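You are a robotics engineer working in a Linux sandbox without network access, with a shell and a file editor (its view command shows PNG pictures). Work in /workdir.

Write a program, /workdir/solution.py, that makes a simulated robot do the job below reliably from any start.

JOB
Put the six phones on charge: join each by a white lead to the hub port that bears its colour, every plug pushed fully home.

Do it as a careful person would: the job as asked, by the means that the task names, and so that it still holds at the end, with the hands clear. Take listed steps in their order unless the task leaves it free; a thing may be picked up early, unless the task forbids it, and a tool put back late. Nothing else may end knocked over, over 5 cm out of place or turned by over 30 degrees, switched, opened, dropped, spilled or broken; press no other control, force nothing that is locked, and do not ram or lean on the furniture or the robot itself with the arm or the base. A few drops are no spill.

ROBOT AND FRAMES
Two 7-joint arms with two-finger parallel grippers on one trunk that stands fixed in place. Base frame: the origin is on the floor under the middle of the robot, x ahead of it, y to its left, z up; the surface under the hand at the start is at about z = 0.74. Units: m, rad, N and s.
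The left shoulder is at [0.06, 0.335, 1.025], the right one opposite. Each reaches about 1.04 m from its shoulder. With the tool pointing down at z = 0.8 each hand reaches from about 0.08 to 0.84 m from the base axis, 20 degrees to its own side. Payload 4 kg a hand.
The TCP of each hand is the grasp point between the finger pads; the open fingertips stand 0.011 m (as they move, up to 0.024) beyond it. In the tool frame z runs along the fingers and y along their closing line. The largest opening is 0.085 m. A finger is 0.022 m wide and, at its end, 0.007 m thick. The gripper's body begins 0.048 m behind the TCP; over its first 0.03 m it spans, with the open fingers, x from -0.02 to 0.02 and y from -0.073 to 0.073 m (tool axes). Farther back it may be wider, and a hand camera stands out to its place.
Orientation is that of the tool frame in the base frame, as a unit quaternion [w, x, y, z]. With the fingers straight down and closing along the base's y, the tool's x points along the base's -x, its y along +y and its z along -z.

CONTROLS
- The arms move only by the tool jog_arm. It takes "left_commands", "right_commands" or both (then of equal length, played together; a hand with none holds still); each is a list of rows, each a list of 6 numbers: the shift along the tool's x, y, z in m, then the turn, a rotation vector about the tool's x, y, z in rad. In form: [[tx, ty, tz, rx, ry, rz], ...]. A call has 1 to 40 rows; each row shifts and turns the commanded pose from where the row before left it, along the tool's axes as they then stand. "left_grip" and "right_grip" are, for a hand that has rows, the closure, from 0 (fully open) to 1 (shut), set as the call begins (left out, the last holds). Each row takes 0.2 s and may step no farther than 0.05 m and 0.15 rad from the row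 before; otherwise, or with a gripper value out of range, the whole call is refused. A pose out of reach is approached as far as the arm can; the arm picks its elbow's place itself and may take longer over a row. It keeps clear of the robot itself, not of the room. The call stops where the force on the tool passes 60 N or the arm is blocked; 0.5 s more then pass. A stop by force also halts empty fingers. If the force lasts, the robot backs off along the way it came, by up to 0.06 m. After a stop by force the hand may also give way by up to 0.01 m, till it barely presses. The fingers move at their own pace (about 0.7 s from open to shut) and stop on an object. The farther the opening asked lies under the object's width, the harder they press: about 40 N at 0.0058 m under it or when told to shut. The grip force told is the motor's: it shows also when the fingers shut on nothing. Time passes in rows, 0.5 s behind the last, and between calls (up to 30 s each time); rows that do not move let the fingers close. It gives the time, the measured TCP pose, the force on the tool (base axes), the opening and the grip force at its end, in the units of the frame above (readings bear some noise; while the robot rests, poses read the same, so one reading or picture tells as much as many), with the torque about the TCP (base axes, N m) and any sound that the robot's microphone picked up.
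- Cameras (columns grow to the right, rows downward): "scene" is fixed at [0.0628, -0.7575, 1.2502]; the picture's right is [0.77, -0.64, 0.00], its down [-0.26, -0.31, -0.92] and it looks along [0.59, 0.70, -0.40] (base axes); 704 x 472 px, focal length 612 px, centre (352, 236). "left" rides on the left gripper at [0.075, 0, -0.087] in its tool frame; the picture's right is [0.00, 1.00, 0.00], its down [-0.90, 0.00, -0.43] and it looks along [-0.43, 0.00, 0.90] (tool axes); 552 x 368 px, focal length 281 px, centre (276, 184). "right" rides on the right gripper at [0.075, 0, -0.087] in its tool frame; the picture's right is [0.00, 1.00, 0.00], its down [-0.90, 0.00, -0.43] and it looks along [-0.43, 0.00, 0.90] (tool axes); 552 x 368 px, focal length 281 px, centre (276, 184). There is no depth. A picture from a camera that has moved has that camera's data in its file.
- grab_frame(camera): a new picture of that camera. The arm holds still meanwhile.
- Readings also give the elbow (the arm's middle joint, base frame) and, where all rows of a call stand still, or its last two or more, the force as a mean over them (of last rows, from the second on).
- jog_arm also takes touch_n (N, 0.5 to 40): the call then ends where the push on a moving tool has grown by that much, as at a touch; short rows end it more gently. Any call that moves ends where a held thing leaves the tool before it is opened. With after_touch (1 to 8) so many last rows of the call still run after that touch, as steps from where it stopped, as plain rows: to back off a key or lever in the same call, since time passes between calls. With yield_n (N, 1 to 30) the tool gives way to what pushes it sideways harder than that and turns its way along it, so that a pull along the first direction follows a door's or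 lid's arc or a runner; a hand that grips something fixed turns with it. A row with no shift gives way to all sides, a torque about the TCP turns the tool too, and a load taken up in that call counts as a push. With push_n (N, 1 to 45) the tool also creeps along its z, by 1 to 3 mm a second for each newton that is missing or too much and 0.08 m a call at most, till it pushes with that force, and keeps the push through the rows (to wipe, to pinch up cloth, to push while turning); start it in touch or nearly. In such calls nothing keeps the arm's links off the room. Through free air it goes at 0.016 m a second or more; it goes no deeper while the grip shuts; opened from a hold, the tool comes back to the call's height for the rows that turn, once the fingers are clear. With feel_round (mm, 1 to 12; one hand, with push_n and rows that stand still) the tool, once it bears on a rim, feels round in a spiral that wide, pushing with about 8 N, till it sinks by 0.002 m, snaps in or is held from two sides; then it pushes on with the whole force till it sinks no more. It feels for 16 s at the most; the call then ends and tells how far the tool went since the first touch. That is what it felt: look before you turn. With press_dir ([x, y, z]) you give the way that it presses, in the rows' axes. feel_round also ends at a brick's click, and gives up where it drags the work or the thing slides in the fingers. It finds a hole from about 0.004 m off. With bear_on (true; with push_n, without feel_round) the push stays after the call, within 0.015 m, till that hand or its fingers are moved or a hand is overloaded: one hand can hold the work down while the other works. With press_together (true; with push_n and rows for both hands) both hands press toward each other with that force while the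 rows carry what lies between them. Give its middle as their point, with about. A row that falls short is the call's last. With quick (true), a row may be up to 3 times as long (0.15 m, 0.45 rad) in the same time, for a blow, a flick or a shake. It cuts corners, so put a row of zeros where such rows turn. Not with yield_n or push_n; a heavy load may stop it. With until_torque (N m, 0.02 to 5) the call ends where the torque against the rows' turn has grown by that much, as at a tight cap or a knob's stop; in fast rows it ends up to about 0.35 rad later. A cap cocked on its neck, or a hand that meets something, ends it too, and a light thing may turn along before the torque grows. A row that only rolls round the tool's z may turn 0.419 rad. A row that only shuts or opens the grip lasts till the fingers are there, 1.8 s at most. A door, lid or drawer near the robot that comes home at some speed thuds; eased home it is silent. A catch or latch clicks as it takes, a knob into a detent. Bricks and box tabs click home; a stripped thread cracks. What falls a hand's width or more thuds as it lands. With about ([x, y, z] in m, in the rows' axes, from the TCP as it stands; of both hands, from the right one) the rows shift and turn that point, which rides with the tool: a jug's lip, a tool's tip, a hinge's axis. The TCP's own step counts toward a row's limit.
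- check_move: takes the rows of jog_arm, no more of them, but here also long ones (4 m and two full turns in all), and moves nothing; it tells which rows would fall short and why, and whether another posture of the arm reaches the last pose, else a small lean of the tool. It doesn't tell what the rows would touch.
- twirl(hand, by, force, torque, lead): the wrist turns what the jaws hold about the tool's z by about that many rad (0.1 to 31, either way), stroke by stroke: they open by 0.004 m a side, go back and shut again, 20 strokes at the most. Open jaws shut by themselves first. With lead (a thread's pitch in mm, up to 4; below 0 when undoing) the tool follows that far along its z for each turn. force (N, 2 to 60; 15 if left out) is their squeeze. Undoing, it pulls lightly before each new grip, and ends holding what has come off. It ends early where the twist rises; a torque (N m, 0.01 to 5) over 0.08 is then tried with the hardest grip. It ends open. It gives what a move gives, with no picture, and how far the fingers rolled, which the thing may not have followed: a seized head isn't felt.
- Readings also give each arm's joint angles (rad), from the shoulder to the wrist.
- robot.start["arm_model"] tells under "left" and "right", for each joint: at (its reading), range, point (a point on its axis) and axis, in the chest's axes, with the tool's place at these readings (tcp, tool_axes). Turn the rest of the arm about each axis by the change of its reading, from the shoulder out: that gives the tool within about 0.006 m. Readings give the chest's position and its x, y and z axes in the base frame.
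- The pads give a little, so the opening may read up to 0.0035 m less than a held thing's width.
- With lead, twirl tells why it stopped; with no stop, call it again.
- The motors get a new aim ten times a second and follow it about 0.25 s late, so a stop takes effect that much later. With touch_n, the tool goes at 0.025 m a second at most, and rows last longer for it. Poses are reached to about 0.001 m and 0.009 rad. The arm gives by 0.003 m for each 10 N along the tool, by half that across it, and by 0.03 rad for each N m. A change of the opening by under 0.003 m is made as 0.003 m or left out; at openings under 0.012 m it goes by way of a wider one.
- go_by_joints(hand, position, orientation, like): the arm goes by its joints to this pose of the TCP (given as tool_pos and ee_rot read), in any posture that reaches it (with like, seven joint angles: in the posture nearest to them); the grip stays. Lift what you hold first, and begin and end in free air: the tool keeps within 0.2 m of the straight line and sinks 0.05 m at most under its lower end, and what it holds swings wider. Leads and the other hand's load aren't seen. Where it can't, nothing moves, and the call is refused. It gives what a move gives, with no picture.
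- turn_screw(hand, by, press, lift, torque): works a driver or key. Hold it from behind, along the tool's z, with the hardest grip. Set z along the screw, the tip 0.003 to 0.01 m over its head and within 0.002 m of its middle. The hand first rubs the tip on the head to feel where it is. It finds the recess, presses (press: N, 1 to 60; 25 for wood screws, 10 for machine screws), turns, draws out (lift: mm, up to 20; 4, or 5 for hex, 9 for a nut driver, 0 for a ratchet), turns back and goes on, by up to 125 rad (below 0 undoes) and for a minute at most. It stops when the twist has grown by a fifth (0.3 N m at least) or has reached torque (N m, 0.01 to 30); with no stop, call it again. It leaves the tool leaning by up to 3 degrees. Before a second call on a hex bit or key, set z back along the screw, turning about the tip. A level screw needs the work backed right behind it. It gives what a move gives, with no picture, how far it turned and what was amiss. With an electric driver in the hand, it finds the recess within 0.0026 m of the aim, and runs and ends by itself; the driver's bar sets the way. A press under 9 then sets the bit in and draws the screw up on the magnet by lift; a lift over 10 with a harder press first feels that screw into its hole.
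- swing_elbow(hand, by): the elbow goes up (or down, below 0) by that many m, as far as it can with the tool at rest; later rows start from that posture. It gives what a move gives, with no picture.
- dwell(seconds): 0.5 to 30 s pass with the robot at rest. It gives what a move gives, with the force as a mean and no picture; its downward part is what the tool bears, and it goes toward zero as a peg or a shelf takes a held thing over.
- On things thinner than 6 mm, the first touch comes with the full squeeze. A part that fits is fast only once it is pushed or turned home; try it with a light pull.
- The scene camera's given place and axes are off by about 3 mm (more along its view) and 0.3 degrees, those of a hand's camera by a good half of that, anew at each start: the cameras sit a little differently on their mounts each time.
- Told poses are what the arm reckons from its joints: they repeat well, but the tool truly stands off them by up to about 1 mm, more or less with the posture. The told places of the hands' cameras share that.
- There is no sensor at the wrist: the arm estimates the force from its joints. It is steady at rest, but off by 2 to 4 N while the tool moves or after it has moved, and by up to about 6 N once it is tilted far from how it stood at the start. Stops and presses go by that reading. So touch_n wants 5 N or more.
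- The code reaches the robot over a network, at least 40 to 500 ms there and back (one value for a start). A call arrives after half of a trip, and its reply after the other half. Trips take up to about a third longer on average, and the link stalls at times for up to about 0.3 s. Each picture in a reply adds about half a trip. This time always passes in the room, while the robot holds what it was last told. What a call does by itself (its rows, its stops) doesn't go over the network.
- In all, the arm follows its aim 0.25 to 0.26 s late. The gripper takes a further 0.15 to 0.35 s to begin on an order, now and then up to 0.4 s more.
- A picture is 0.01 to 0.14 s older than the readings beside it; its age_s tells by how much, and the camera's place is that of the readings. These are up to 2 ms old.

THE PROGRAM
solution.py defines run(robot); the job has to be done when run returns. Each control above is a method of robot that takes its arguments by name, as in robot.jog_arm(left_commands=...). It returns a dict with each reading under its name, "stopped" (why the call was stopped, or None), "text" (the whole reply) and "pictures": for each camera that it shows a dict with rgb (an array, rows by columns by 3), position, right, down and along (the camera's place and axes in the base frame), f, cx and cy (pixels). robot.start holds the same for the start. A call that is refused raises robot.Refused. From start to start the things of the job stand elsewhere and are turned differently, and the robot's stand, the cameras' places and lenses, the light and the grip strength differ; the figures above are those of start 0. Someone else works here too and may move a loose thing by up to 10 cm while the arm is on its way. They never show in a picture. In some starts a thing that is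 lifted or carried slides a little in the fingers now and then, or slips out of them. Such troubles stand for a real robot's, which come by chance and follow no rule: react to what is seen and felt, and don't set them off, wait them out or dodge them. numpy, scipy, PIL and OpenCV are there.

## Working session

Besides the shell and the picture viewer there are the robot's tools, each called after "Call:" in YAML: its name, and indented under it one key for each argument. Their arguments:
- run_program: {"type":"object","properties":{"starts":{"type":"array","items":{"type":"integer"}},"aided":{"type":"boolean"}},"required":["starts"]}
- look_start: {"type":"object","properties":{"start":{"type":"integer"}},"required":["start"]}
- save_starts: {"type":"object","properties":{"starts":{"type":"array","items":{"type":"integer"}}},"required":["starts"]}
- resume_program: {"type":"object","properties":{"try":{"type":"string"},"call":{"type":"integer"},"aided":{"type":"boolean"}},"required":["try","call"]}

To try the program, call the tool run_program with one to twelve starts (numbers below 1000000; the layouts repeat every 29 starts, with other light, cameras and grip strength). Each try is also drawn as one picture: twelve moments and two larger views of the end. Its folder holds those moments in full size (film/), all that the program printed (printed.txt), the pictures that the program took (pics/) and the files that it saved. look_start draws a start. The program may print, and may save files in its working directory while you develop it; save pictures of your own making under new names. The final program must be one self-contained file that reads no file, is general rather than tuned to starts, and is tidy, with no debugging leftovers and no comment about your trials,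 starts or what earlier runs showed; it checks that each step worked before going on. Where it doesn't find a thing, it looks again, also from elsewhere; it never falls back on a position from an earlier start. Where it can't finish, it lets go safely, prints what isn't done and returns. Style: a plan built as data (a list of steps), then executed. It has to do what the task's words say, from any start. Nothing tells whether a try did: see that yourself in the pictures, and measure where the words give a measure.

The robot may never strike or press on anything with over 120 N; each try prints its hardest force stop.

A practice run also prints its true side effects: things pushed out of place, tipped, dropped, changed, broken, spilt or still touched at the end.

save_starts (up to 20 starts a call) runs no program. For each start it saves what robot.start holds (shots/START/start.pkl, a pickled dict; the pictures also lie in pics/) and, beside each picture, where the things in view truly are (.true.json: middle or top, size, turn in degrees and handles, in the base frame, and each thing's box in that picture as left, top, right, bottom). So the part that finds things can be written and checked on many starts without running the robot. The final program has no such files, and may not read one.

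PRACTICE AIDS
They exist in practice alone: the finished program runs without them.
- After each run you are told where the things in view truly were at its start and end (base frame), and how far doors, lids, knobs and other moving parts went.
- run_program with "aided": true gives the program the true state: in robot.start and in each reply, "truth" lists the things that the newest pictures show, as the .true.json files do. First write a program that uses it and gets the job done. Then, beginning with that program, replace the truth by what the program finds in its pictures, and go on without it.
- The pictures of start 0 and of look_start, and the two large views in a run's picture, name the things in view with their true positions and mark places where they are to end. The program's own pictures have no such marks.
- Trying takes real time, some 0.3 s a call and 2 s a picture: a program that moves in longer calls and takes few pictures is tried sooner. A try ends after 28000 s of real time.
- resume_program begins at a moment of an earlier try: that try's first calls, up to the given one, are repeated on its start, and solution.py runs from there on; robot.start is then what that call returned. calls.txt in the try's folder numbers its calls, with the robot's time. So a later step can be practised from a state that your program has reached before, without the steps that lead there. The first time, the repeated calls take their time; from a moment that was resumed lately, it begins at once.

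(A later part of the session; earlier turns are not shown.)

```bash
cd /workdir && sed -n 1,330p src/g_job.py
```

```text
# ---------------------------------------------------------------- the job

LEAN = 35               # of the fingers from the axis of a plug that is held for plugging in
DOWNWARD = underhand(0, 0)
PAD_CORNER = vec(PAD_HALF, 0, FINGER_END)
FRONT = -0.1            # the free strip in front of the hub
HANG_HEIGHT = 0.06      # of a hanging plug while it is taken
CARRY_HEIGHT = 0.19     # of a hanging plug while it is carried
CROSS_HEIGHT = 0.34     # of both plugs while a lead is carried over the phones
HOVER = 6 * MM
MOUTH = 1.25 * MM       # a tip that is deeper than this has entered a socket
DITHER = ((0, 0), (0, 0), (0.8, 0), (-0.8, 0), (0, 0.7), (0, -0.7), (1.6, 0), (-1.6, 0))
OVERLOOKS = ((0.2, 0.26), (0.3, 0.1), (0, 0.24))
# The room that a seated plug and the start of its cord take up over a socket.
SEATED = {LARGE: ((-0.008, -0.008, 0), (0.008, 0.008, 0.03)), SMALL: ((-0.02, -0.012, 0), (0.02, 0.04, 0.06))}


def held_at(lean):
    """A plug held for plugging in, in the tool frame: the pads' lowest corners lie just behind its front face."""
    return Pose(PAD_CORNER + 4 * MM * turn(Y, lean) @ Z, turn(Y, lean))


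def lean_of(plug):
    """The angle from the fingers to the plug that they hold."""
    return float(np.degrees(np.arctan2(plug.rot[0, 2], plug.rot[2, 2])))


def pitch_of(plug):
    """By how much the tip of a hanging plug is raised toward the plug's x."""
    return float(np.degrees(np.arctan2(plug.rot[2, 0], -plug.rot[2, 2])))


def grip_for(plug):
    """The tool's pose for taking a hanging plug, clear of its cord and of the table."""
    return plug * held_at(np.clip(LEAN, 24 + pitch_of(plug), 65 + pitch_of(plug))).inverse()


def well_held(hand):
    """Whether a hand holds its plug so that it can push it home."""
    if hand.plug is None:
        return False
    across, _, behind = hand.plug.local(PAD_CORNER)
    return abs(across) < 6 * MM and -9 * MM < behind < -1.2 * MM and -13 < lean_of(hand.plug) - LEAN < 8


def hanging_from(hand, rot, place):
    """The pose, with these tool axes, from which a hand lets the free plug of its lead hang at a place."""
    out = -rot @ hand.plug.rot[:, 2]
    bend = np.arccos(np.clip(-out[2], -1, 1))
    aside = 0.036 * np.sin(bend / 2) + 0.031 * np.sin(bend)
    drop = LEAD_LENGTH + 0.022 - 0.036 * (1 - np.cos(bend / 2)) - 0.031 * (1 - np.cos(bend))
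    return Pose(place - rot @ hand.plug.pos - aside * unit(out * vec(1, 1, 0) + 1e-9) + drop * Z, rot)


class Job:
    def __init__(self, robot):
        self.rig = Rig(robot)
        self.hub = self.table = None
        self.holes = {}         # the place of each socket, by its colour and the kind of plug that it takes
        self.plugged = set()
        self.not_leads = []     # blocks that are passed over in the search for loose plugs
        self.bare = set()       # overlooks from which no plug was seen
        self.tried = []         # places where a hand has reached for a plug
        self.setbacks = 0

    def facing(self, hand):
        """The heading in which a hand points across the table at the other one."""
        return bearing(self.hub.rot[:, 0]) - 90 * hand.side

    def before_robot(self, x, y, z):
        """A place over the table, with x counted from the hub and y from the middle of the robot."""
        return self.table.point([x, self.table.local(np.zeros(3))[1] + y, z])

    def colours(self):
        """The colours of the hub's ports from left to right."""
        return sorted(HUES, key=lambda colour: -self.hub.local(self.holes[colour, LARGE])[1])

    # ------------------------------------------------------------ looking round

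    def measure_cameras(self):
        for hand in self.rig.hands:
            hand.measure_mount()

    def survey(self):
        left, right = self.rig.hands
        right.go(Pose(vec(0.42, -0.36, 1.15), right.pose.rot))
        for eye in ((0.42, 0, 1.27), (0.5, -0.08, 1.22), (0.36, 0.1, 1.22)):
            rough = find_hub(left.look_down(vec(*eye)))
            if rough is None:
                continue
            views = []
            for x, y in ((0.03, -0.07), (0.03, 0.07), (0.06, 0), (0, 0.02)):
                views.append(left.look_down(rough.point([x, y, 0.42])))
                hub = len(views) > 1 and measure_hub(views, rough)
                sockets = find_sockets(views, hub) if hub else []
                holes = len(sockets) == len(PORT_ROW) and read_colours(views, hub, sockets)
                if holes:
                    self.hub, self.table, self.holes = hub, hub.shifted(-HUB_HEIGHT * Z), holes
                    self.map_obstacles()
                    return
        raise Setback("the hub and the six phones were not found")

    def map_obstacles(self):
        tops = np.array([self.table.local(self.holes[colour, SMALL]) for colour in HUES])
        low, high = tops.min(0), tops.max(0)
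        phones = [Block(self.table, (x - 0.007, y - 0.04, 0), (x + 0.007, y + 0.04, z), 0.03) for x, y, z in tops]
        hub = Block(self.table, (-0.04, -0.137, 0), (0.023, 0.137, HUB_HEIGHT), 0.03)
        rack = Block(self.table, (low[0] - 0.025, low[1] - 0.05, 0), (high[0] + 0.035, high[1] + 0.05, 0.07), 0.03)
        seated = [Block(Pose(self.holes[key], self.hub.rot), *SEATED[key[1]], 0.02) for key in self.plugged]
        self.not_leads = [hub, *phones, *seated, Block(self.table, (-0.02, -0.153, 0), (0.005, 0.153, 0.006), 0)]
        self.rig.blocks = [TRUNK, hub, rack, *phones, *seated, Block(self.table, (-1, -1, -0.2), (1, 1, 0), 0.02),
                           Block(self.table, (0.45, -1, 0), (1, 1, 2), 0.03)]

    def park(self, hand):
        hand.go_any([Pose(self.before_robot(x, y * hand.side, z), underhand(self.facing(hand), LEAN))
                     for y, z in ((0.3, 0.36), (0.38, 0.38), (0.45, 0.42)) for x in (0, 0.1)])

    # ------------------------------------------------------------ picking a lead up

    def pinch_pose(self, place, heading, tilt):
        """The tool's pose for taking a lying plug by its narrow sides, fingertips on the table."""
        rot = overhand(heading, tilt)
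        corner = vec(*place[:2], self.table.pos[2]) - (0.011 - tilt * 0.0002) * along(heading)
        return Pose(corner - rot @ vec(-PAD_HALF, 0, FINGER_END), rot)

    def best_tilt(self, hand, plug):
        """How awkward a lying plug is to take, and with what tilt of the fingers it is least so."""
        planner = hand.planner(alone=True, opening=0.03)
        pinches = {tilt: self.pinch_pose(plug.pos, plug.heading, tilt).shifted(2 * MM * Z) for tilt in (0, 15, 30)}
        return min((planner.effort(pinch, pinch.backed(0.08)) + tilt / 100, tilt) for tilt, pinch in pinches.items())

    def tries_at(self, plug):
        return sum(norm(plug.pos - place) < 0.015 for place in self.tried)

    def drawbacks(self, hand, plug):
        """What speaks against taking this plug next. Outer leads go first, lest they be swept off the table."""
        outward = hand.side * self.table.local(plug.pos)[1]
        return (0.3 * self.best_tilt(hand, plug)[0] + 3 * plug.crowding + 4 * max(0, 0.4 - outward) + 3 * (outward < 0)
                + 4.5 * (plug.score < 0.8) + 2.5 * (plug.kind is not hand.kind) + 2 * self.tries_at(plug))

    def overlook(self, hand, x, y):
        """Look down on a part of the table on a hand's side; give the plugs there, each with its drawbacks."""
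        self.park(hand.other)
        hand.open_to(FULL_OPENING)
        try:
            view = hand.look_down(self.table.point([x, y * hand.side, 0.41]), 12)
        except NoWay:
            return []
        area = self.table.shifted(self.hub.rot @ vec(x - 0.04, (y - 0.03) * hand.side, 0))
        plugs = lying_plugs(view, area, 0.22, 0.27, self.not_leads)
        print('  plugs', hand.name, (x, y), *[f'{p.kind.name[0]}{self.table.local(p.pos)[:2].round(3)} {p.heading:.0f} {p.score:.2f} {p.crowding:.2f} c{self.drawbacks(hand, p):.2f};' for p in plugs])  # DEV
        return [(self.drawbacks(hand, plug), hand, plug) for plug in plugs]

    def choose_plug(self):
        """Look for a plug on the table, on the left side first; give the hand that is to take it, and the plug."""
        best, bare = (np.inf, None, None), set(self.bare)
        for again, hand in itertools.product((False, True), self.rig.hands):
            for spot in OVERLOOKS:
                if ((hand, spot) in bare) == again and best[0] > 2.3:
                    choices = self.overlook(hand, *spot)
                    best = min([best] + choices, key=lambda choice: choice[0])
                    if all(choice[0] > 4.5 for choice in choices):
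                        self.bare.add((hand, spot))
            if best[0] <= 4.5:
                break
        if best[1] is None:
            raise Setback("no loose lead was found")
        return best[1:]

    def pick_up(self):
        """Take a lead by the plug that belongs to the hand on its side.

        Where only its other plug can be taken, the lead is laid out by that one first."""
        hand, plug = self.choose_plug()
        tried_before = self.tries_at(plug)
        self.tried.append(plug.pos)
        self.park(hand.other)
        _, tilt = self.best_tilt(hand, plug)
        gape = plug.kind.body[1] + 0.012
        hand.open_to(gape)
        pinch = self.pinch_pose(plug.pos, plug.heading, tilt)
        hand.go(pinch.backed(0.08), then=pinch)
        near = Pose(vec(*plug.pos[:2], self.table.pos[2]), np.eye(3))
        seen = [other for other in lying_plugs(hand.look(), near, 0.03, 0.03, self.not_leads)
                if other.kind is plug.kind and abs(wrap(other.heading - plug.heading)) < 25]
        if not seen:
            raise Setback("the plug is not where it was")
        plug = min(seen, key=lambda other: norm(other.pos - plug.pos))
        pinch = self.pinch_pose(plug.pos, plug.heading, tilt)
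        hand.jog(pinch.backed(0.03))
        hand.jog(pinch.shifted(9 * MM * Z))
        hand.nudge(-0.016 * Z, step=1.5 * MM, touch_n=7)
        standoff = hand.pose.pos[2] - pinch.pos[2]
        print('   pinch', hand.name, plug.kind.name, tilt, round(standoff * 1e3, 1))  # DEV
        hand.nudge(1.5 * MM * Z)
        lying = Pose(plug.pos + plug.kind.body[2] / 2 * along(plug.heading), underhand(plug.heading, 90))
        if standoff < (4.5 if tried_before else 2.8) * MM and not hand.grip(lying, plug.kind):
            print('   width', hand.opening)  # DEV
            hand.release(gape)
        hand.jog(hand.pose.backed(0.08))
        if not hand.plug:
            raise Setback("the fingers could not get round the plug")
        self.tried = [place for place in self.tried if norm(place - plug.pos) > 0.1]
        if plug.kind is not hand.kind:
            self.lay_out(hand)

    def lift_lead(self, hand):
        """Raise a held plug till the lead hangs free, midway between the phones and the table's side."""
        x, y, z = self.table.local(hand.pose.pos)
        if x > FRONT / 2 or abs(y) > 0.2:
            x, y = np.clip(x, 0.03, 0.15), np.sign(y) * np.clip(abs(y), 0.24, 0.3)
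        if z < 0.15 and lean_of(hand.plug) > 50:
            hand.go_any([Pose(self.table.point([x, y, 0.16]), overhand(-hand.side * heading, lean))
                         for lean in (20, 5) for heading in (20, 0, 45)], stray=0.08)
        rots = [underhand(self.facing(hand), 5)] if lean_of(hand.plug) < 50 else []
        rots += [overhand(-hand.side * heading, lean) for lean in (70, 85, 50) for heading in (45, 20, 0)]
        hand.go_any([hanging_from(hand, rot, self.table.point([x - back, y, CARRY_HEIGHT]))
                     for back in (0, 0.08, -0.08) for rot in rots], stray=0.06)

    def lay_out(self, hand):
        """Lay the lead that one hand holds down beside the phones, straight, and let go of it."""
        self.lift_lead(hand)
        heading, y = bearing(self.hub.rot[:, 0]), 0.3 * hand.side
        hand.go_any([hanging_from(hand, overhand(heading, lean), self.table.point([x, y, 0.02]))
                     for x in (-0.04, 0.02) for lean in (70, 50, 85)], stray=0.06)
        hand.go_any([Pose(self.table.point([0.14, y, 0.27]), overhand(heading, lean)) for lean in (45, 25)], stray=0.06)
        hand.go_any([self.pinch_pose(self.table.point([x, y, 0]), heading, tilt).shifted(0.02 * Z)
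                     for x in (0.27, 0.2) for tilt in (15, 30)], stray=0.06)
        self.let_hang(hand)
        self.bare.clear()

    # ------------------------------------------------------------ taking a hanging plug

    def grip_at(self, taker, place):
        return grip_for(Pose(place, underhand(self.facing(taker), 0)))

    def lookout(self, taker, place, aside):
        """A pose from which the camera sees a hanging plug against the table."""
        heading = self.facing(taker) + aside * taker.side
        rot = underhand(heading, 25)
        return Pose(place + 0.17 * (Z - along(heading)) - rot @ CAMERA, rot)

    def station_for(self, taker):
        """A free place in front of the hub where this hand can take a hanging plug; another after each setback."""
        planner = taker.planner(alone=True, opening=0.04)

        def effort(place):
            grip = self.grip_at(taker, place)
            aside = min(planner.effort(self.lookout(taker, place, angle)) + (angle < 0) for angle in (35, -35))
            return planner.effort(grip, self.lookout(taker, place, 0)) + aside + 3 * abs(place[1])

        places = sorted((self.before_robot(FRONT, y, HANG_HEIGHT) for y in np.arange(-0.16, 0.17, 0.04)), key=effort)
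        return places[self.setbacks % 3]

    def holding_pose(self, holder, place):
        rot = underhand(self.facing(holder), 5) if lean_of(holder.plug) < 50 else overhand(self.facing(holder), 70)
        return hanging_from(holder, rot, place)

    def hand_over(self):
        """Let the lead hang from the hand that holds it, and take its free plug with the other."""
        holder = next(hand for hand in self.rig.hands if hand.plug)
        station = self.station_for(holder.other)
        hold = self.holding_pose(holder, station)
        self.park(holder.other)
        if norm(holder.pose.pos - hold.pos) > 0.13:
            self.lift_lead(holder)
            if self.table.local(holder.pose.pos)[0] > 0:
                y = self.table.local(holder.pose.pos)[1]
                corners = [self.table.point([x, np.sign(y) * 0.22, CARRY_HEIGHT]) for x in (FRONT, -0.05, 0)]
                holder.go_any([hanging_from(holder, rot, corner) for corner in corners
                               for rot in (hold.rot, holder.pose.rot)], stray=0.06)
            holder.go(hold.shifted((CARRY_HEIGHT - HANG_HEIGHT) * Z), stray=0.06)
        holder.go(hold, stray=0.03)
        self.take(holder.other, station)

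    def grip_anew(self):
        """Let the plug that is not well held hang from the other hand, and take it again."""
        first = min(self.rig.hands, key=lambda hand: (well_held(hand), hand.pose.pos[2]))
        second, station = first.other, self.station_for(first)
        rolled = first.pose.pos[2] > second.pose.pos[2] + 0.3 and lean_of(first.plug) > 50
        if max(self.table.local(hand.pose.pos)[0] for hand in self.rig.hands) > 0.02:
            self.rig.go_together({hand: self.raised(hand.pose) for hand in self.rig.hands})
            self.rig.go_together({hand: self.raised(self.grip_at(hand, station + 0.14 * hand.side * Y))
                                  for hand in self.rig.hands})
        elif rolled:
            rot = underhand(self.facing(first), np.clip(lean_of(first.plug) - 55, 5, LEAN))
            first.go(Pose(second.pose.pos + vec(0, 0.22 * first.side, 0.2), rot), stray=0.08,
                     tether=(second.pose.pos, 0.42))
        rot = underhand(self.facing(first), LEAN)
        self.rig.go_together({second: self.holding_pose(second, station),
                              first: Pose(station + 0.03 * Z - rot @ first.plug.pos, rot)}, span=0.41)
        self.let_hang(first)
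        if rolled:
            self.turn_lead(second, station, station, 40 * first.side)
        self.take(first, station)

    def let_hang(self, hand):
        hand.release(0.05)
        hand.jog(hand.pose.backed(0.06).shifted(0.03 * Z))

    def turn_lead(self, holder, place, station, degrees):
        """Turn the plug that hangs at a place, as far as the arm can, and bring it to the station."""
        holder.go_any([holder.pose.turned(turn(Z, share * degrees), place).shifted(station - place)
                       for share in (1, 0.7, 0.4)], stray=0.04)

    def sight_hanging(self, taker, station):
        planner = taker.planner()
        aside = min((35, -35), key=lambda angle: planner.effort(self.lookout(taker, station, angle)) + (angle < 0))
        views = []
        for angle in (aside, 0):
            taker.go(self.lookout(taker, station, angle), stray=0.05, then=self.grip_at(taker, station))
            self.rig.wait(1 if views else 4)
            views.append(taker.look())
        plug = hanging_plug(views, station, taker.kind)
        if plug is None:
            raise Setback("the hanging plug was not seen")
        return plug, views

    def present(self, taker, station):
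        """Have the other hand turn and shift the lead till its plug hangs handily; give it, and pictures of it."""
        for _ in range(4):
            plug, views = self.sight_hanging(taker, station)
            yaw = wrap(bearing(plug.rot[:, 1]) - 90 - self.facing(taker))
            if abs(yaw) < 35 and (np.abs(plug.pos - station) < (0.04, 0.06, 0.03)).all():
                return plug, views
            print('   presenting anew', round(yaw), (plug.pos - station).round(3))  # DEV
            self.turn_lead(taker.other, plug.pos, station, np.clip(yaw, -10, 10) - yaw)
        raise Setback("the plug does not hang straight")

    def catch(self, taker, station):
```

```bash
cd /workdir && sed -n '331,$p' src/g_job.py; cat src/h_plan.py
```

```text
        taker.open_to(0.04)
        plug, views = self.present(taker, station)
        taker.go(grip_for(plug).backed(0.04), stray=0.03, then=grip_for(plug))
        plug, share = refit_hanging(views + [taker.look()], taker.kind, plug)
        self.report('near', plug, taker.kind, share)  # DEV
        if share > 0.4:
            taker.jog(grip_for(plug), step=0.01)
            plug, share = follow_hanging(taker.look(), taker.kind, plug)
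            self.report('near', plug, taker.kind, share)  # DEV
        if share > 0.35 and norm(grip_for(plug).pos - taker.pose.pos) > 2 * MM:
            taker.jog(grip_for(plug), step=5 * MM)
        if share <= 0.35 or not taker.grip(plug, taker.kind):
            print('   width', taker.opening)  # DEV
            self.let_hang(taker)
            raise Setback("the fingers missed the hanging plug")
        self.check_grip(taker)

    def straighten(self, hand):
        """Bend the cord behind a plug that has just been caught against its kink, and pull it taut."""
        plug, hold = hand.pose * hand.plug, hand.other.pose
        lean = np.clip(lean_of(hand.plug) + np.clip(pitch_of(plug), -30, 30), 20, 72)
        rot = underhand(bearing(plug.rot[:, 1]) - 90, lean)
        hand.go(Pose(plug.pos + 0.035 * Z - rot @ hand.plug.pos, rot), stray=0.03)
        felt = hand.other.nudge(0.13 * Z, step=4 * MM, touch_n=6)
        print('   straighten', round(pitch_of(plug)), round(lean), (hand.other.pose.pos - hold.pos).round(3), bool(felt['stopped']))  # DEV
        hand.other.jog(hold.shifted(0.015 * Z))

    def take(self, taker, station):
        """Take the plug that hangs at the station, tip first."""
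        for _ in range(4):
            self.catch(taker, station)
            if well_held(taker):
                return
            if not -40 < pitch_of(taker.pose * taker.plug) < 17:
                self.straighten(taker)
            self.let_hang(taker)
        raise Setback("the plug could not be taken tip first")

    def check_grip(self, hand):
        """Measure how a hand holds its plug; give the picture."""
        view = hand.look()
        plug, share = follow_plug(view, hand.kind, hand.pose * hand.plug, 16)
        self.report('held', plug, hand.kind, share, hand)  # DEV
        hand.plug = hand.pose.inverse() * plug
        return view

    # ------------------------------------------------------------ plugging in

    def tool_for(self, hand, hole):
        """The tool's pose with the held plug's tip just at the mouth of a hole."""
        return Pose(hole + hand.kind.tip[2] * Z, self.hub.rot @ DOWNWARD) * hand.plug.inverse()

    def feel_rim(self, hand, hole):
        """Touch the top beside a socket with the held plug; give the tool's pose there."""
        beside = self.hub.rot @ vec(0, -0.021 if hand.kind is LARGE else -0.017, 0)
        hand.jog(self.tool_for(hand, hole).shifted(beside + 7 * MM * Z), step=0.01)
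        felt = hand.nudge(-0.016 * Z, step=MM, touch_n=6)["stopped"]
        touching = hand.pose
        print('   touch', ((hand.tip - hole - beside) * 1e3).round(1), hand.force, bool(felt))  # DEV
        hand.nudge((HOVER + 2 * MM) * Z, step=3 * MM)
        if not felt:
            raise Setback("the top beside the socket was not felt")
        return touching

    def aim(self, hand, hole, touching):
        """Look at a socket and at the tip from just above; give the socket's place as the tip has to meet it."""
        def on_rim(place):
            sight = place - self.tool_for(hand, place).shifted(HOVER * Z).point(hand.mount)
            return place + sight * ((touching * hand.plug).point(hand.kind.tip[2] * Z)[2] - place[2]) / sight[2]

        over = self.tool_for(hand, on_rim(hole))
        hand.jog(over.shifted(HOVER * Z), step=0.01)
        view = self.check_grip(hand)
        seen = spot_hole(view, Pose(on_rim(hole), self.hub.rot), hand.kind, 0.005)
        print('   aim', None if seen is None else ((seen - on_rim(hole)) * 1e3).round(1), round(spot_hole.c, 2))  # DEV
        return on_rim(hole) if seen is None else seen

    def press(self, hand, hole):
        """Push the held plug down and ease off again; tell whether it snapped home, and how deep it went."""
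        rest, heard, pushed, snapped = hand.force, len(self.rig.sounds), 0, False
        depth, force = hole[2] - hand.tip[2], 0
        first_depth = depth
        while force < (12 if depth < MOUTH else 52) and pushed < 0.09 and not (snapped and force > 15):
            aside = 0.6 * (hole - hand.tip) if depth < MOUTH else 0.15 * MM * (hand.force - rest)
            down = 3 * MM if depth < MOUTH else 4 * MM
            hand.nudge(vec(*aside[:2], -down), step=2 * MM)
            pushed += down
            depth, force = hole[2] - hand.tip[2], hand.force[2] - rest[2]
            snapped = any("snap" in sound for sound in self.rig.sounds[heard:])
            print('    push', ((hand.tip - hole) * 1e3).round(1), (hand.force - rest).round())  # DEV
        hand.nudge(max(pushed + first_depth - depth - 1.5 * MM, 0) * Z, step=4 * MM)
        return snapped, depth

    def push_home(self, hand, hole):
        """Push the held plug into a hole; tell whether it went home. A tip that meets the rim is lifted off.

        Where the plug stops short deep in the hole, the fingers take it farther back and push again."""
        hand.settle(self.tool_for(hand, hole).shifted(1.5 * MM * Z))
        snapped, depth = self.press(hand, hole)
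        if not snapped and depth > hand.kind.tip[2] - 3.5 * MM:
            print('   STUCK')  # DEV
            plug = hand.pose * hand.plug
            hand.release(hand.kind.body[1] + 0.006)
            hand.nudge(3.5 * MM * Z, step=2 * MM)
            if not hand.grip(plug, hand.kind):
                raise Slipped("the plug got away at the socket")
            snapped, depth = self.press(hand, hole)
            snapped = snapped or abs(depth - hand.kind.tip[2]) < MM
        if not snapped:
            hand.nudge((depth + HOVER + 2 * MM) * Z, step=2 * MM)
        return snapped

    def plug_in(self, hand, colour, tether):
        hole, views = self.holes[colour, hand.kind], []
        for shift in (vec(0.02, 0, 0.085), vec(0, 0, 0.025)):
            mouth = self.tool_for(hand, hole)
            hand.go(mouth.shifted(self.hub.rot @ shift), stray=0.04, tether=tether, then=mouth)
            views.append(self.check_grip(hand))
        seen = locate_hole(views, Pose(hole, self.hub.rot), hand.kind, 0.008)
        print('   hole', None if seen is None else ((seen - hole) * 1e3).round(1))  # DEV
        hole, felt_with = hole if seen is None else seen, None
        for dither in DITHER:
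            for _ in range(3):
                if felt_with is None or norm(hand.plug.pos - felt_with.pos) > MM:
                    felt_with, touching = hand.plug, self.feel_rim(hand, hole)
                    hole = self.aim(hand, hole, touching)
            if self.push_home(hand, hole + self.hub.rot @ vec(*dither, 0) * MM):
                break
            hole = self.aim(hand, hole, touching)
        else:
            raise Setback("the plug did not go in")
        hand.release(hand.kind.body[1] + 0.012)
        hand.jog(hand.pose.backed(0.07))
        hand.look()  # DEV
        self.plugged.add((colour, hand.kind))
        self.map_obstacles()

    def raised(self, pose):
        return Pose(vec(*pose.pos[:2], self.table.pos[2] + CROSS_HEIGHT), pose.rot)

    def cross_over(self, goals):
        """Lift the lead in both hands, carry it over the things on the table, and lower it to these poses."""
        low = min(self.rig.hands, key=lambda hand: hand.pose.pos[2])
        if self.hub.local(low.pose.pos)[0] < FRONT / 2:
            self.rig.go_together({hand: self.raised(self.grip_at(hand, low.pose.pos + 0.14 * hand.side * Y))
                                  for hand in self.rig.hands})
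        self.rig.go_together({hand: self.raised(goal) for hand, goal in goals.items()})
        self.rig.go_together(goals)

    def plug_phone(self, colour):
        left, right = self.rig.hands
        socket = self.holes[colour, SMALL]
        beside = self.hub.local(socket)[1] + 0.24
        wait = left.ranked([Pose(self.hub.point([x, beside, 0.24]), self.hub.rot @ underhand(heading, LEAN))
                            for x in (0.04, 0.1) for heading in (-60, -90)], alone=True)[0]
        self.cross_over({left: wait, right: self.tool_for(right, socket).shifted(vec(0.02, 0, 0.085))})
        self.plug_in(right, colour, (left.pose.pos, LEAD_SPAN))

    def plug_hub(self, colour):
        left, right = self.rig.hands
        self.park(right)
        port, tether = self.holes[colour, LARGE], (self.holes[colour, SMALL], 0.36)
        left.go_any([Pose(port + self.hub.rot @ vec(-0.01, 0, z), self.hub.rot @ underhand(heading, lean))
                     for z in (0.22, 0.18) for heading in (0, -30, -60) for lean in (LEAN, 15)],
                    stray=0.05, tether=tether, then=self.tool_for(left, port))
        self.plug_in(left, colour, tether)
        left.go_any([left.pose.shifted(vec(0, y, z)) for y in (0, 0.06) for z in (0.16, 0.1)], stray=0.04)


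# ---------------------------------------------------------------- the plan

@dataclass
class Step:
    name: str
    done: object    # tells whether the step's aim holds
    do: object


def steps_for(job, colour):
    left, right = job.rig.hands

    def in_phone():
        return (colour, SMALL) in job.plugged

    return [
        Step("pick a lead up", lambda: in_phone() or left.plug or right.plug, job.pick_up),
        Step("take its other plug", lambda: in_phone() or (left.plug and right.plug), job.hand_over),
        Step("hold both plugs tip first", lambda: in_phone() or (well_held(left) and well_held(right)), job.grip_anew),
        Step(f"plug into the {colour} phone", in_phone, lambda: job.plug_phone(colour)),
        Step(f"plug into the {colour} port", lambda: (colour, LARGE) in job.plugged, lambda: job.plug_hub(colour)),
    ]


def execute(job, steps, patience):
    """Do the first step whose aim doesn't hold, till all hold; tell whether they do."""
    job.setbacks = 0
    for _ in range(len(steps) + 2 * patience):
        step = next((step for step in steps if not step.done()), None)
        if step is None:
            return True
        print('>', step.name, job.rig.reading['t']); _snap(job)  # DEV
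        try:
            step.do()
        except Setback as setback:
            print(f"{step.name}: {setback}")
            job.setbacks += 1
            if job.setbacks > patience:
                break
    return False


def run(robot):
    job = Job(robot)
    job.measure_cameras()
    job.survey()
    carry_on(job)


def carry_on(job):
    for colour in job.colours():
        if (colour, LARGE) not in job.plugged and not execute(job, steps_for(job, colour), 6):
            print("GAVE UP", colour)
            return
    for hand in job.rig.hands:
        job.park(hand)
    print("ALL DONE", job.rig.reading['t'])
```

```bash
cd /workdir && cat src/c_view.py src/d_site.py
```

```text
# ---------------------------------------------------------------- pictures

class View:
    """A picture, with the camera that took it from the point eye."""

    def __init__(self, shot, eye):
        self.rgb = shot["rgb"].astype(np.float32)
        self.grey = self.rgb @ np.float32([0.5, 0.35, 0.15])
        self.axes = np.array([shot["right"], shot["down"], shot["along"]])
        self.eye = eye
        self.lens = np.array([[shot["f"], 0, shot["cx"] - 0.5], [0, shot["f"], shot["cy"] - 0.5], [0, 0, 1]])

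    def edge_ways(self):
        """For each pixel a vector at twice the angle of the slope there; its length is near 1 on any clear edge."""
        smooth = cv2.GaussianBlur(self.rgb, (0, 0), 0.7)
        slope = cv2.Sobel(smooth, -1, 1, 0) + 1j * cv2.Sobel(smooth, -1, 0, 1)
        power = (np.abs(slope) ** 2).sum(2)
        scale = np.maximum(power, 0.5 * cv2.dilate(power, np.ones((3, 3)))) + 3 * np.percentile(power, 40) + 30
        ways = (slope ** 2).sum(2) / scale
        return np.dstack([ways.real, ways.imag]).astype(np.float32)

    def project(self, points):
        seen = (np.asarray(points) - self.eye) @ (self.lens @ self.axes).T
        return seen[..., :2] / seen[..., 2:]

    def sees(self, point, border=6):
        pixel, size = self.project(point), vec(*self.grey.shape[::-1])
        return (point - self.eye) @ self.axes[2] > 0 and (pixel > border).all() and (pixel < size - border).all()

    def sample(self, pixels):
        u, v = np.moveaxis(pixels.astype(np.float32), -1, 0)
        return cv2.remap(self.rgb, u, v, cv2.INTER_CUBIC, borderMode=cv2.BORDER_REPLICATE)

    def flatten(self, sheet, image=None):
        """The picture as if painted on a sheet; black where the sheet is out of view."""
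        rays = np.column_stack([sheet.step * sheet.frame.rot[:, 1], sheet.step * sheet.frame.rot[:, 0],
                                sheet.point(0, 0) - self.eye])
        return cv2.warpPerspective(self.rgb if image is None else image, self.lens @ self.axes @ rays,
                                   sheet.shape[::-1], flags=cv2.INTER_LINEAR | cv2.WARP_INVERSE_MAP)


class Sheet:
    """A grid round the origin of a frame: rows run along the frame's x, columns along its y."""

    def __init__(self, frame, half_x, half_y, step):
        self.frame, self.step = frame, step
        self.middle = np.round(vec(half_x, half_y) / step).astype(int)
        self.shape = tuple(int(n) for n in 2 * self.middle + 1)

    def point(self, row, column):
        return self.frame.point(np.append((vec(row, column) - self.middle) * self.step, 0))

    def mean(self, image, size, at=(0, 0)):
        """For each cell, the mean over a rectangle of this size that lies off the cell by at."""
        def comb(length):
            cells = length / self.step
            reach = int(np.ceil(cells / 2 - 0.5))
            weights = np.clip(cells / 2 + 0.5 - np.abs(np.arange(-reach, reach + 1)), 0, 1)
            return (weights / weights.sum()).astype(np.float32)
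        means = cv2.sepFilter2D(image, -1, comb(size[1]), comb(size[0]))
        if at == (0, 0):
            return means
        shift = np.float32([[1, 0, -at[1] / self.step], [0, 1, -at[0] / self.step]])
        return cv2.warpAffine(means, shift, self.shape[::-1])

    def only_middle(self, score, reach):
        """The score with all that lies farther than reach from the origin made worthless."""
        steps = int(reach / self.step)
        window = tuple(slice(middle - steps, middle + steps + 1) for middle in self.middle)
        kept = np.full(self.shape, score.min())
        kept[window] = score[window]
        return kept

    def peak(self, score):
        """The place and the height of the highest score."""
        row, column = np.unravel_index(score.argmax(), score.shape)
        shifts = []
        for line, k in ((score[:, column], row), (score[row], column)):
            a, b, c = line[k - 1:k + 2] if 0 < k < len(line) - 1 else (0, 1, 0)
            shifts.append(0.5 * (c - a) / max(2 * b - a - c, 1e-9))
        return self.point(row + shifts[0], column + shifts[1]), float(score[row, column])


def meeting_point(views, points):
    """Where the lines from the cameras through these points meet, and by how much they miss."""
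    across = [np.eye(3) - np.outer(d, d) for d in (unit(p - view.eye) for view, p in zip(views, points))]
    spot = np.linalg.solve(sum(across), sum(m @ view.eye for m, view in zip(across, views)))
    return spot, max(norm(m @ (spot - view.eye)) for m, view in zip(across, views))


def saturation(rgb):
    return (rgb.max(-1) - rgb.min(-1)) / (rgb.max(-1) + 25)


def seek_edges(view, starts, ends, brighter, reach, trust=1.0):
    """Look across short stretches for an edge that, with this much trust, is brighter on the side of these points.

    Gives the pixel where each edge was found, its normal, and how steep it is."""
    a, b = view.project(starts), view.project(ends)
    middle = (a + b) / 2
    normal = unit(b - a) @ np.array([[0.0, 1], [-1, 0]])
    normal *= np.sign(((view.project(brighter) - middle) * normal).sum(1))[:, None]
    steps = np.arange(-reach - 0.75, reach + 0.76, 0.25)
    profile = np.mean([view.sample((middle + share * (b - a))[:, None] + steps[:, None] * normal[:, None])
                       for share in (-0.4, -0.2, 0, 0.2, 0.4)], 0)
    change = profile[:, 6:] - profile[:, :-6]
    slope = np.sqrt((change ** 2).mean(2)) * np.where(change.sum(2) > 0, 1, 1 - np.reshape(trust, (-1, 1)))
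    before, top, after = slope[:, :-2], slope[:, 1:-1], slope[:, 2:]
    crests = top * ((top >= before) & (top >= after))
    best = (np.sqrt(crests) * np.exp(-0.5 * (steps[4:-4] / reach) ** 2)).argmax(1)
    before, top, after, crest = (part[np.arange(len(best)), best] for part in (before, top, after, crests))
    nudge = np.clip(0.5 * (after - before) / np.maximum(2 * top - before - after, 1e-6), -1, 1)
    return middle + (steps[best + 4] + 0.25 * nudge)[:, None] * normal, normal, crest


def stretches(start, end, count):
    """A line cut into equal stretches: their starts and their ends."""
    cuts = np.linspace(start, end, count + 1)
    return cuts[:-1], cuts[1:]


def find_mount(shot, tool):
    """The camera's place in the tool frame, from the grey strips on the sides of the open fingers."""
    inner, outer, rear = 44.35 * MM, 49.52 * MM, -26.06 * MM
    pieces, brighter = [], []
    for side in (1, -1):
        for start, end, count in (((inner, rear + 0.002), (inner, rear + 0.03), 8),
                                  ((outer, rear + 0.002), (outer, rear + 0.02), 5),
                                  ((inner + 0.0008, rear), (outer - 0.0008, rear), 3)):
            pieces.append(stretches(*(vec(PAD_HALF, side * y, z) for y, z in (start, end)), count))
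            brighter += [vec(PAD_HALF, side * (inner + outer) / 2, rear + 0.015)] * count
    starts, ends = (tool.point(np.vstack(part)) for part in zip(*pieces))
    view = View(shot, tool.point(CAMERA))

    def misses(shift):
        view.eye = tool.point(CAMERA + shift * MM)
        return ((view.project((starts + ends) / 2) - pixels) * normals).sum(1)

    shift = np.zeros(3)
    for reach in (12, 5, 2):
        view.eye = tool.point(CAMERA + shift * MM)
        pixels, normals, _ = seek_edges(view, starts, ends, tool.point(brighter), reach)
        shift = least_squares(misses, shift, loss="cauchy", f_scale=reach / 4).x
    return CAMERA + shift * MM if np.median(np.abs(misses(shift))) < 0.4 else None


# ---------------------------------------------------------------- the hub and the phones

TABLE_ABOUT = 0.74
HUB_HEIGHT = 0.041
PORT_ROW = (np.arange(6) - 2.5) * 0.042
LABEL_SIZE, LABEL_OFF = (0.010, 0.034), -0.026
HUES = {"red": 0, "orange": 25, "yellow": 50, "green": 130, "blue": 222, "purple": 272}


@dataclass(frozen=True)
class Kind:
    """A kind of plug. Sizes are thickness, width and length: x, y and z of the plug's own frame,
    whose origin is the middle of the body's front face and whose z points to the tip."""
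    name: str
    body: tuple
    tip: tuple
    hole: tuple


LARGE = Kind("large", (0.008, 0.016, 0.021), (0.0045, 0.012, 0.009), (0.006, 0.0135))
SMALL = Kind("small", (0.0065, 0.0124, 0.0195), (0.0026, 0.0082, 0.0066), (0.0035, 0.0094))


def find_hub(view):
    """The frame of the hub's top, from its row of coloured labels on white; None if it is not in view."""
    colour = saturation(view.rgb)
    white = np.clip(view.rgb.min(2) / (0.8 * np.percentile(view.grey, 99)), 0, 1)
    best = (0.33, None)
    for heading in sorted(range(-30, 31, 3), key=abs):
        sheet = Sheet(Pose(vec(0.5, 0, TABLE_ABOUT + HUB_HEIGHT), turn(Z, heading)), 0.4, 0.55, 2 * MM)
        flat_colour, flat_white = view.flatten(sheet, colour), view.flatten(sheet, white)
        label = sheet.mean(flat_colour, LABEL_SIZE, (LABEL_OFF, 0))
        beside = sheet.mean(flat_colour, LABEL_SIZE, (LABEL_OFF / 2, 0))
        top = np.minimum(*(sheet.mean(flat_white, (0.008, 0.04), (x, 0)) for x in (-0.011, 0.011)))
        port = np.sqrt(np.maximum(label - beside, 0)) * top
        row = sum(sheet.mean(port, (sheet.step, sheet.step), (0, y)) for y in PORT_ROW) / len(PORT_ROW)
        place, score = sheet.peak(row)
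        if score > best[0]:
            best = (score, Pose(place, sheet.frame.rot))
    return best[1]


def spot_hole(view, near, kind, reach):
    """The middle of a socket for this kind of plug, in the plane of the frame near; None if it doesn't show.

    A socket is darker than its rim on all four sides."""
    if not view.sees(near.pos, 12):
        return None
    depth, width = kind.hole
    band = 0.7 * MM
    sheet = Sheet(near, reach + 0.006, reach + 0.01, 0.15 * MM)
    flat = view.flatten(sheet, np.log(view.rgb.mean(2) + 20))
    rises = []
    for size, at in (((band, width - 2 * MM), X[:2]), ((depth - MM, band), Y[:2])):
        for side in (1, -1):
            rim, inside = (sheet.mean(flat, size, tuple(side * at * (vec(depth, width) + way * band) / 2))
                           for way in (1, -1))
            rises.append(np.maximum(rim - inside, 0))
    place, contrast = sheet.peak(sheet.only_middle(np.prod(rises, 0) ** 0.25, reach))
    spot_hole.c=contrast  # DEV
    inside = np.abs(near.local(place)).max() < reach - 2 * sheet.step
    return place if inside and contrast > 0.13 else None


def locate_hole(views, near, kind, reach):
    """The middle of a socket from two views or more; None if they don't agree on one."""
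    seen = [(view, spot_hole(view, near, kind, reach)) for view in views]
    seen = [(view, place) for view, place in seen if place is not None]
    if len(seen) < 2:
        return None
    place, miss = meeting_point(*zip(*seen))
    return place if miss < 1.2 * MM else None


def measure_hub(views, rough):
    """The frame of the hub's top, from its ports; None if too few of them show."""
    found = [(y, locate_hole(views, rough.shifted(y * rough.rot[:, 1]), LARGE, 0.012)) for y in PORT_ROW]
    found = [(y, place) for y, place in found if place is not None]
    if len(found) < 4:
        return None
    slope, middle = np.polyfit([y for y, _ in found], np.array([place for _, place in found]), 1)
    if max(norm(middle + y * slope - place) for y, place in found) > 3 * MM:
        return None
    return Pose(middle, turn(Z, bearing(slope) - 90))


def find_sockets(views, hub):
    """The middles of the sockets in the phones' tops: colourless spots in a coloured edge."""
    colours = [saturation(view.rgb) for view in views]
    sheets, scores = [], []
    for height in np.arange(0.08, 0.18, 0.004):
        sheet = Sheet(hub.shifted(hub.rot @ vec(0.12, 0, height)), 0.13, 0.24, MM)
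        answers = []
        for view, colour in zip(views, colours):
            flat = view.flatten(sheet, colour)
            around = [sheet.mean(flat, (0.005, 0.01), (0, y)) for y in (-0.013, 0.013)]
            around += [sheet.mean(flat, (0.0015, 0.012), (x, 0)) + 0.1 for x in (-0.0042, 0.0042)]
            answers.append(np.min(around, 0) - sheet.mean(flat, (0.004, 0.01)))
        sheets.append(sheet)
        scores.append(np.sort(answers, 0)[-2])
    scores, sockets = np.array(scores), []
    while scores.max() > 0.1 and len(sockets) < len(PORT_ROW):
        level, row, column = np.unravel_index(scores.argmax(), scores.shape)
        scores[:, max(row - 25, 0):row + 25, max(column - 35, 0):column + 35] = 0
        place = locate_hole(views, Pose(sheets[level].point(row, column), hub.rot), SMALL, 0.004)
        if place is not None:
            sockets.append(place)
    return sockets


def hue_at(views, frame, half_x, half_y, white):
    """The hue, in degrees, of the most colourful part of a patch."""
    sheet = Sheet(frame, half_x, half_y, 0.5 * MM)
    pixels = np.vstack([view.flatten(sheet).reshape(-1, 3) for view in views]) / white
    chroma = pixels.max(1) - pixels.min(1)
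    colour = np.median(pixels[chroma >= np.percentile(chroma, 60)], 0)
    return float(cv2.cvtColor(np.float32([[colour]]), cv2.COLOR_RGB2HSV)[0, 0, 0])


def name_colours(hues):
    """One colour name for each hue, no name twice; None if the hues don't fit the names."""
    misfit = np.abs(wrap(np.array(hues)[:, None] - np.array(list(HUES.values()))))
    rows, columns = linear_sum_assignment(misfit ** 2)
    return [list(HUES)[k] for k in columns] if misfit[rows, columns].max() < 30 else None


def read_colours(views, hub, sockets):
    """The hub's ports and the phones' sockets by colour and kind of plug; None if a colour is unclear."""
    strip = Sheet(hub.shifted(0.012 * hub.rot[:, 0]), 0.004, 0.12, MM)
    white = np.median(np.vstack([view.flatten(strip).reshape(-1, 3) for view in views]), 0)
    ports = [hub.point([0, y, 0]) for y in PORT_ROW]
    labels = name_colours([hue_at(views, Pose(port + LABEL_OFF * hub.rot[:, 0], hub.rot), 0.004, 0.015, white)
                           for port in ports])
    cases = name_colours([hue_at(views, Pose(socket, hub.rot), 0.003, 0.02, white) for socket in sockets])
    if not labels or not cases:
        return None
    return {(colour, kind): place for kind, colours, places in ((LARGE, labels, ports), (SMALL, cases, sockets))
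            for colour, place in zip(colours, places)}
```

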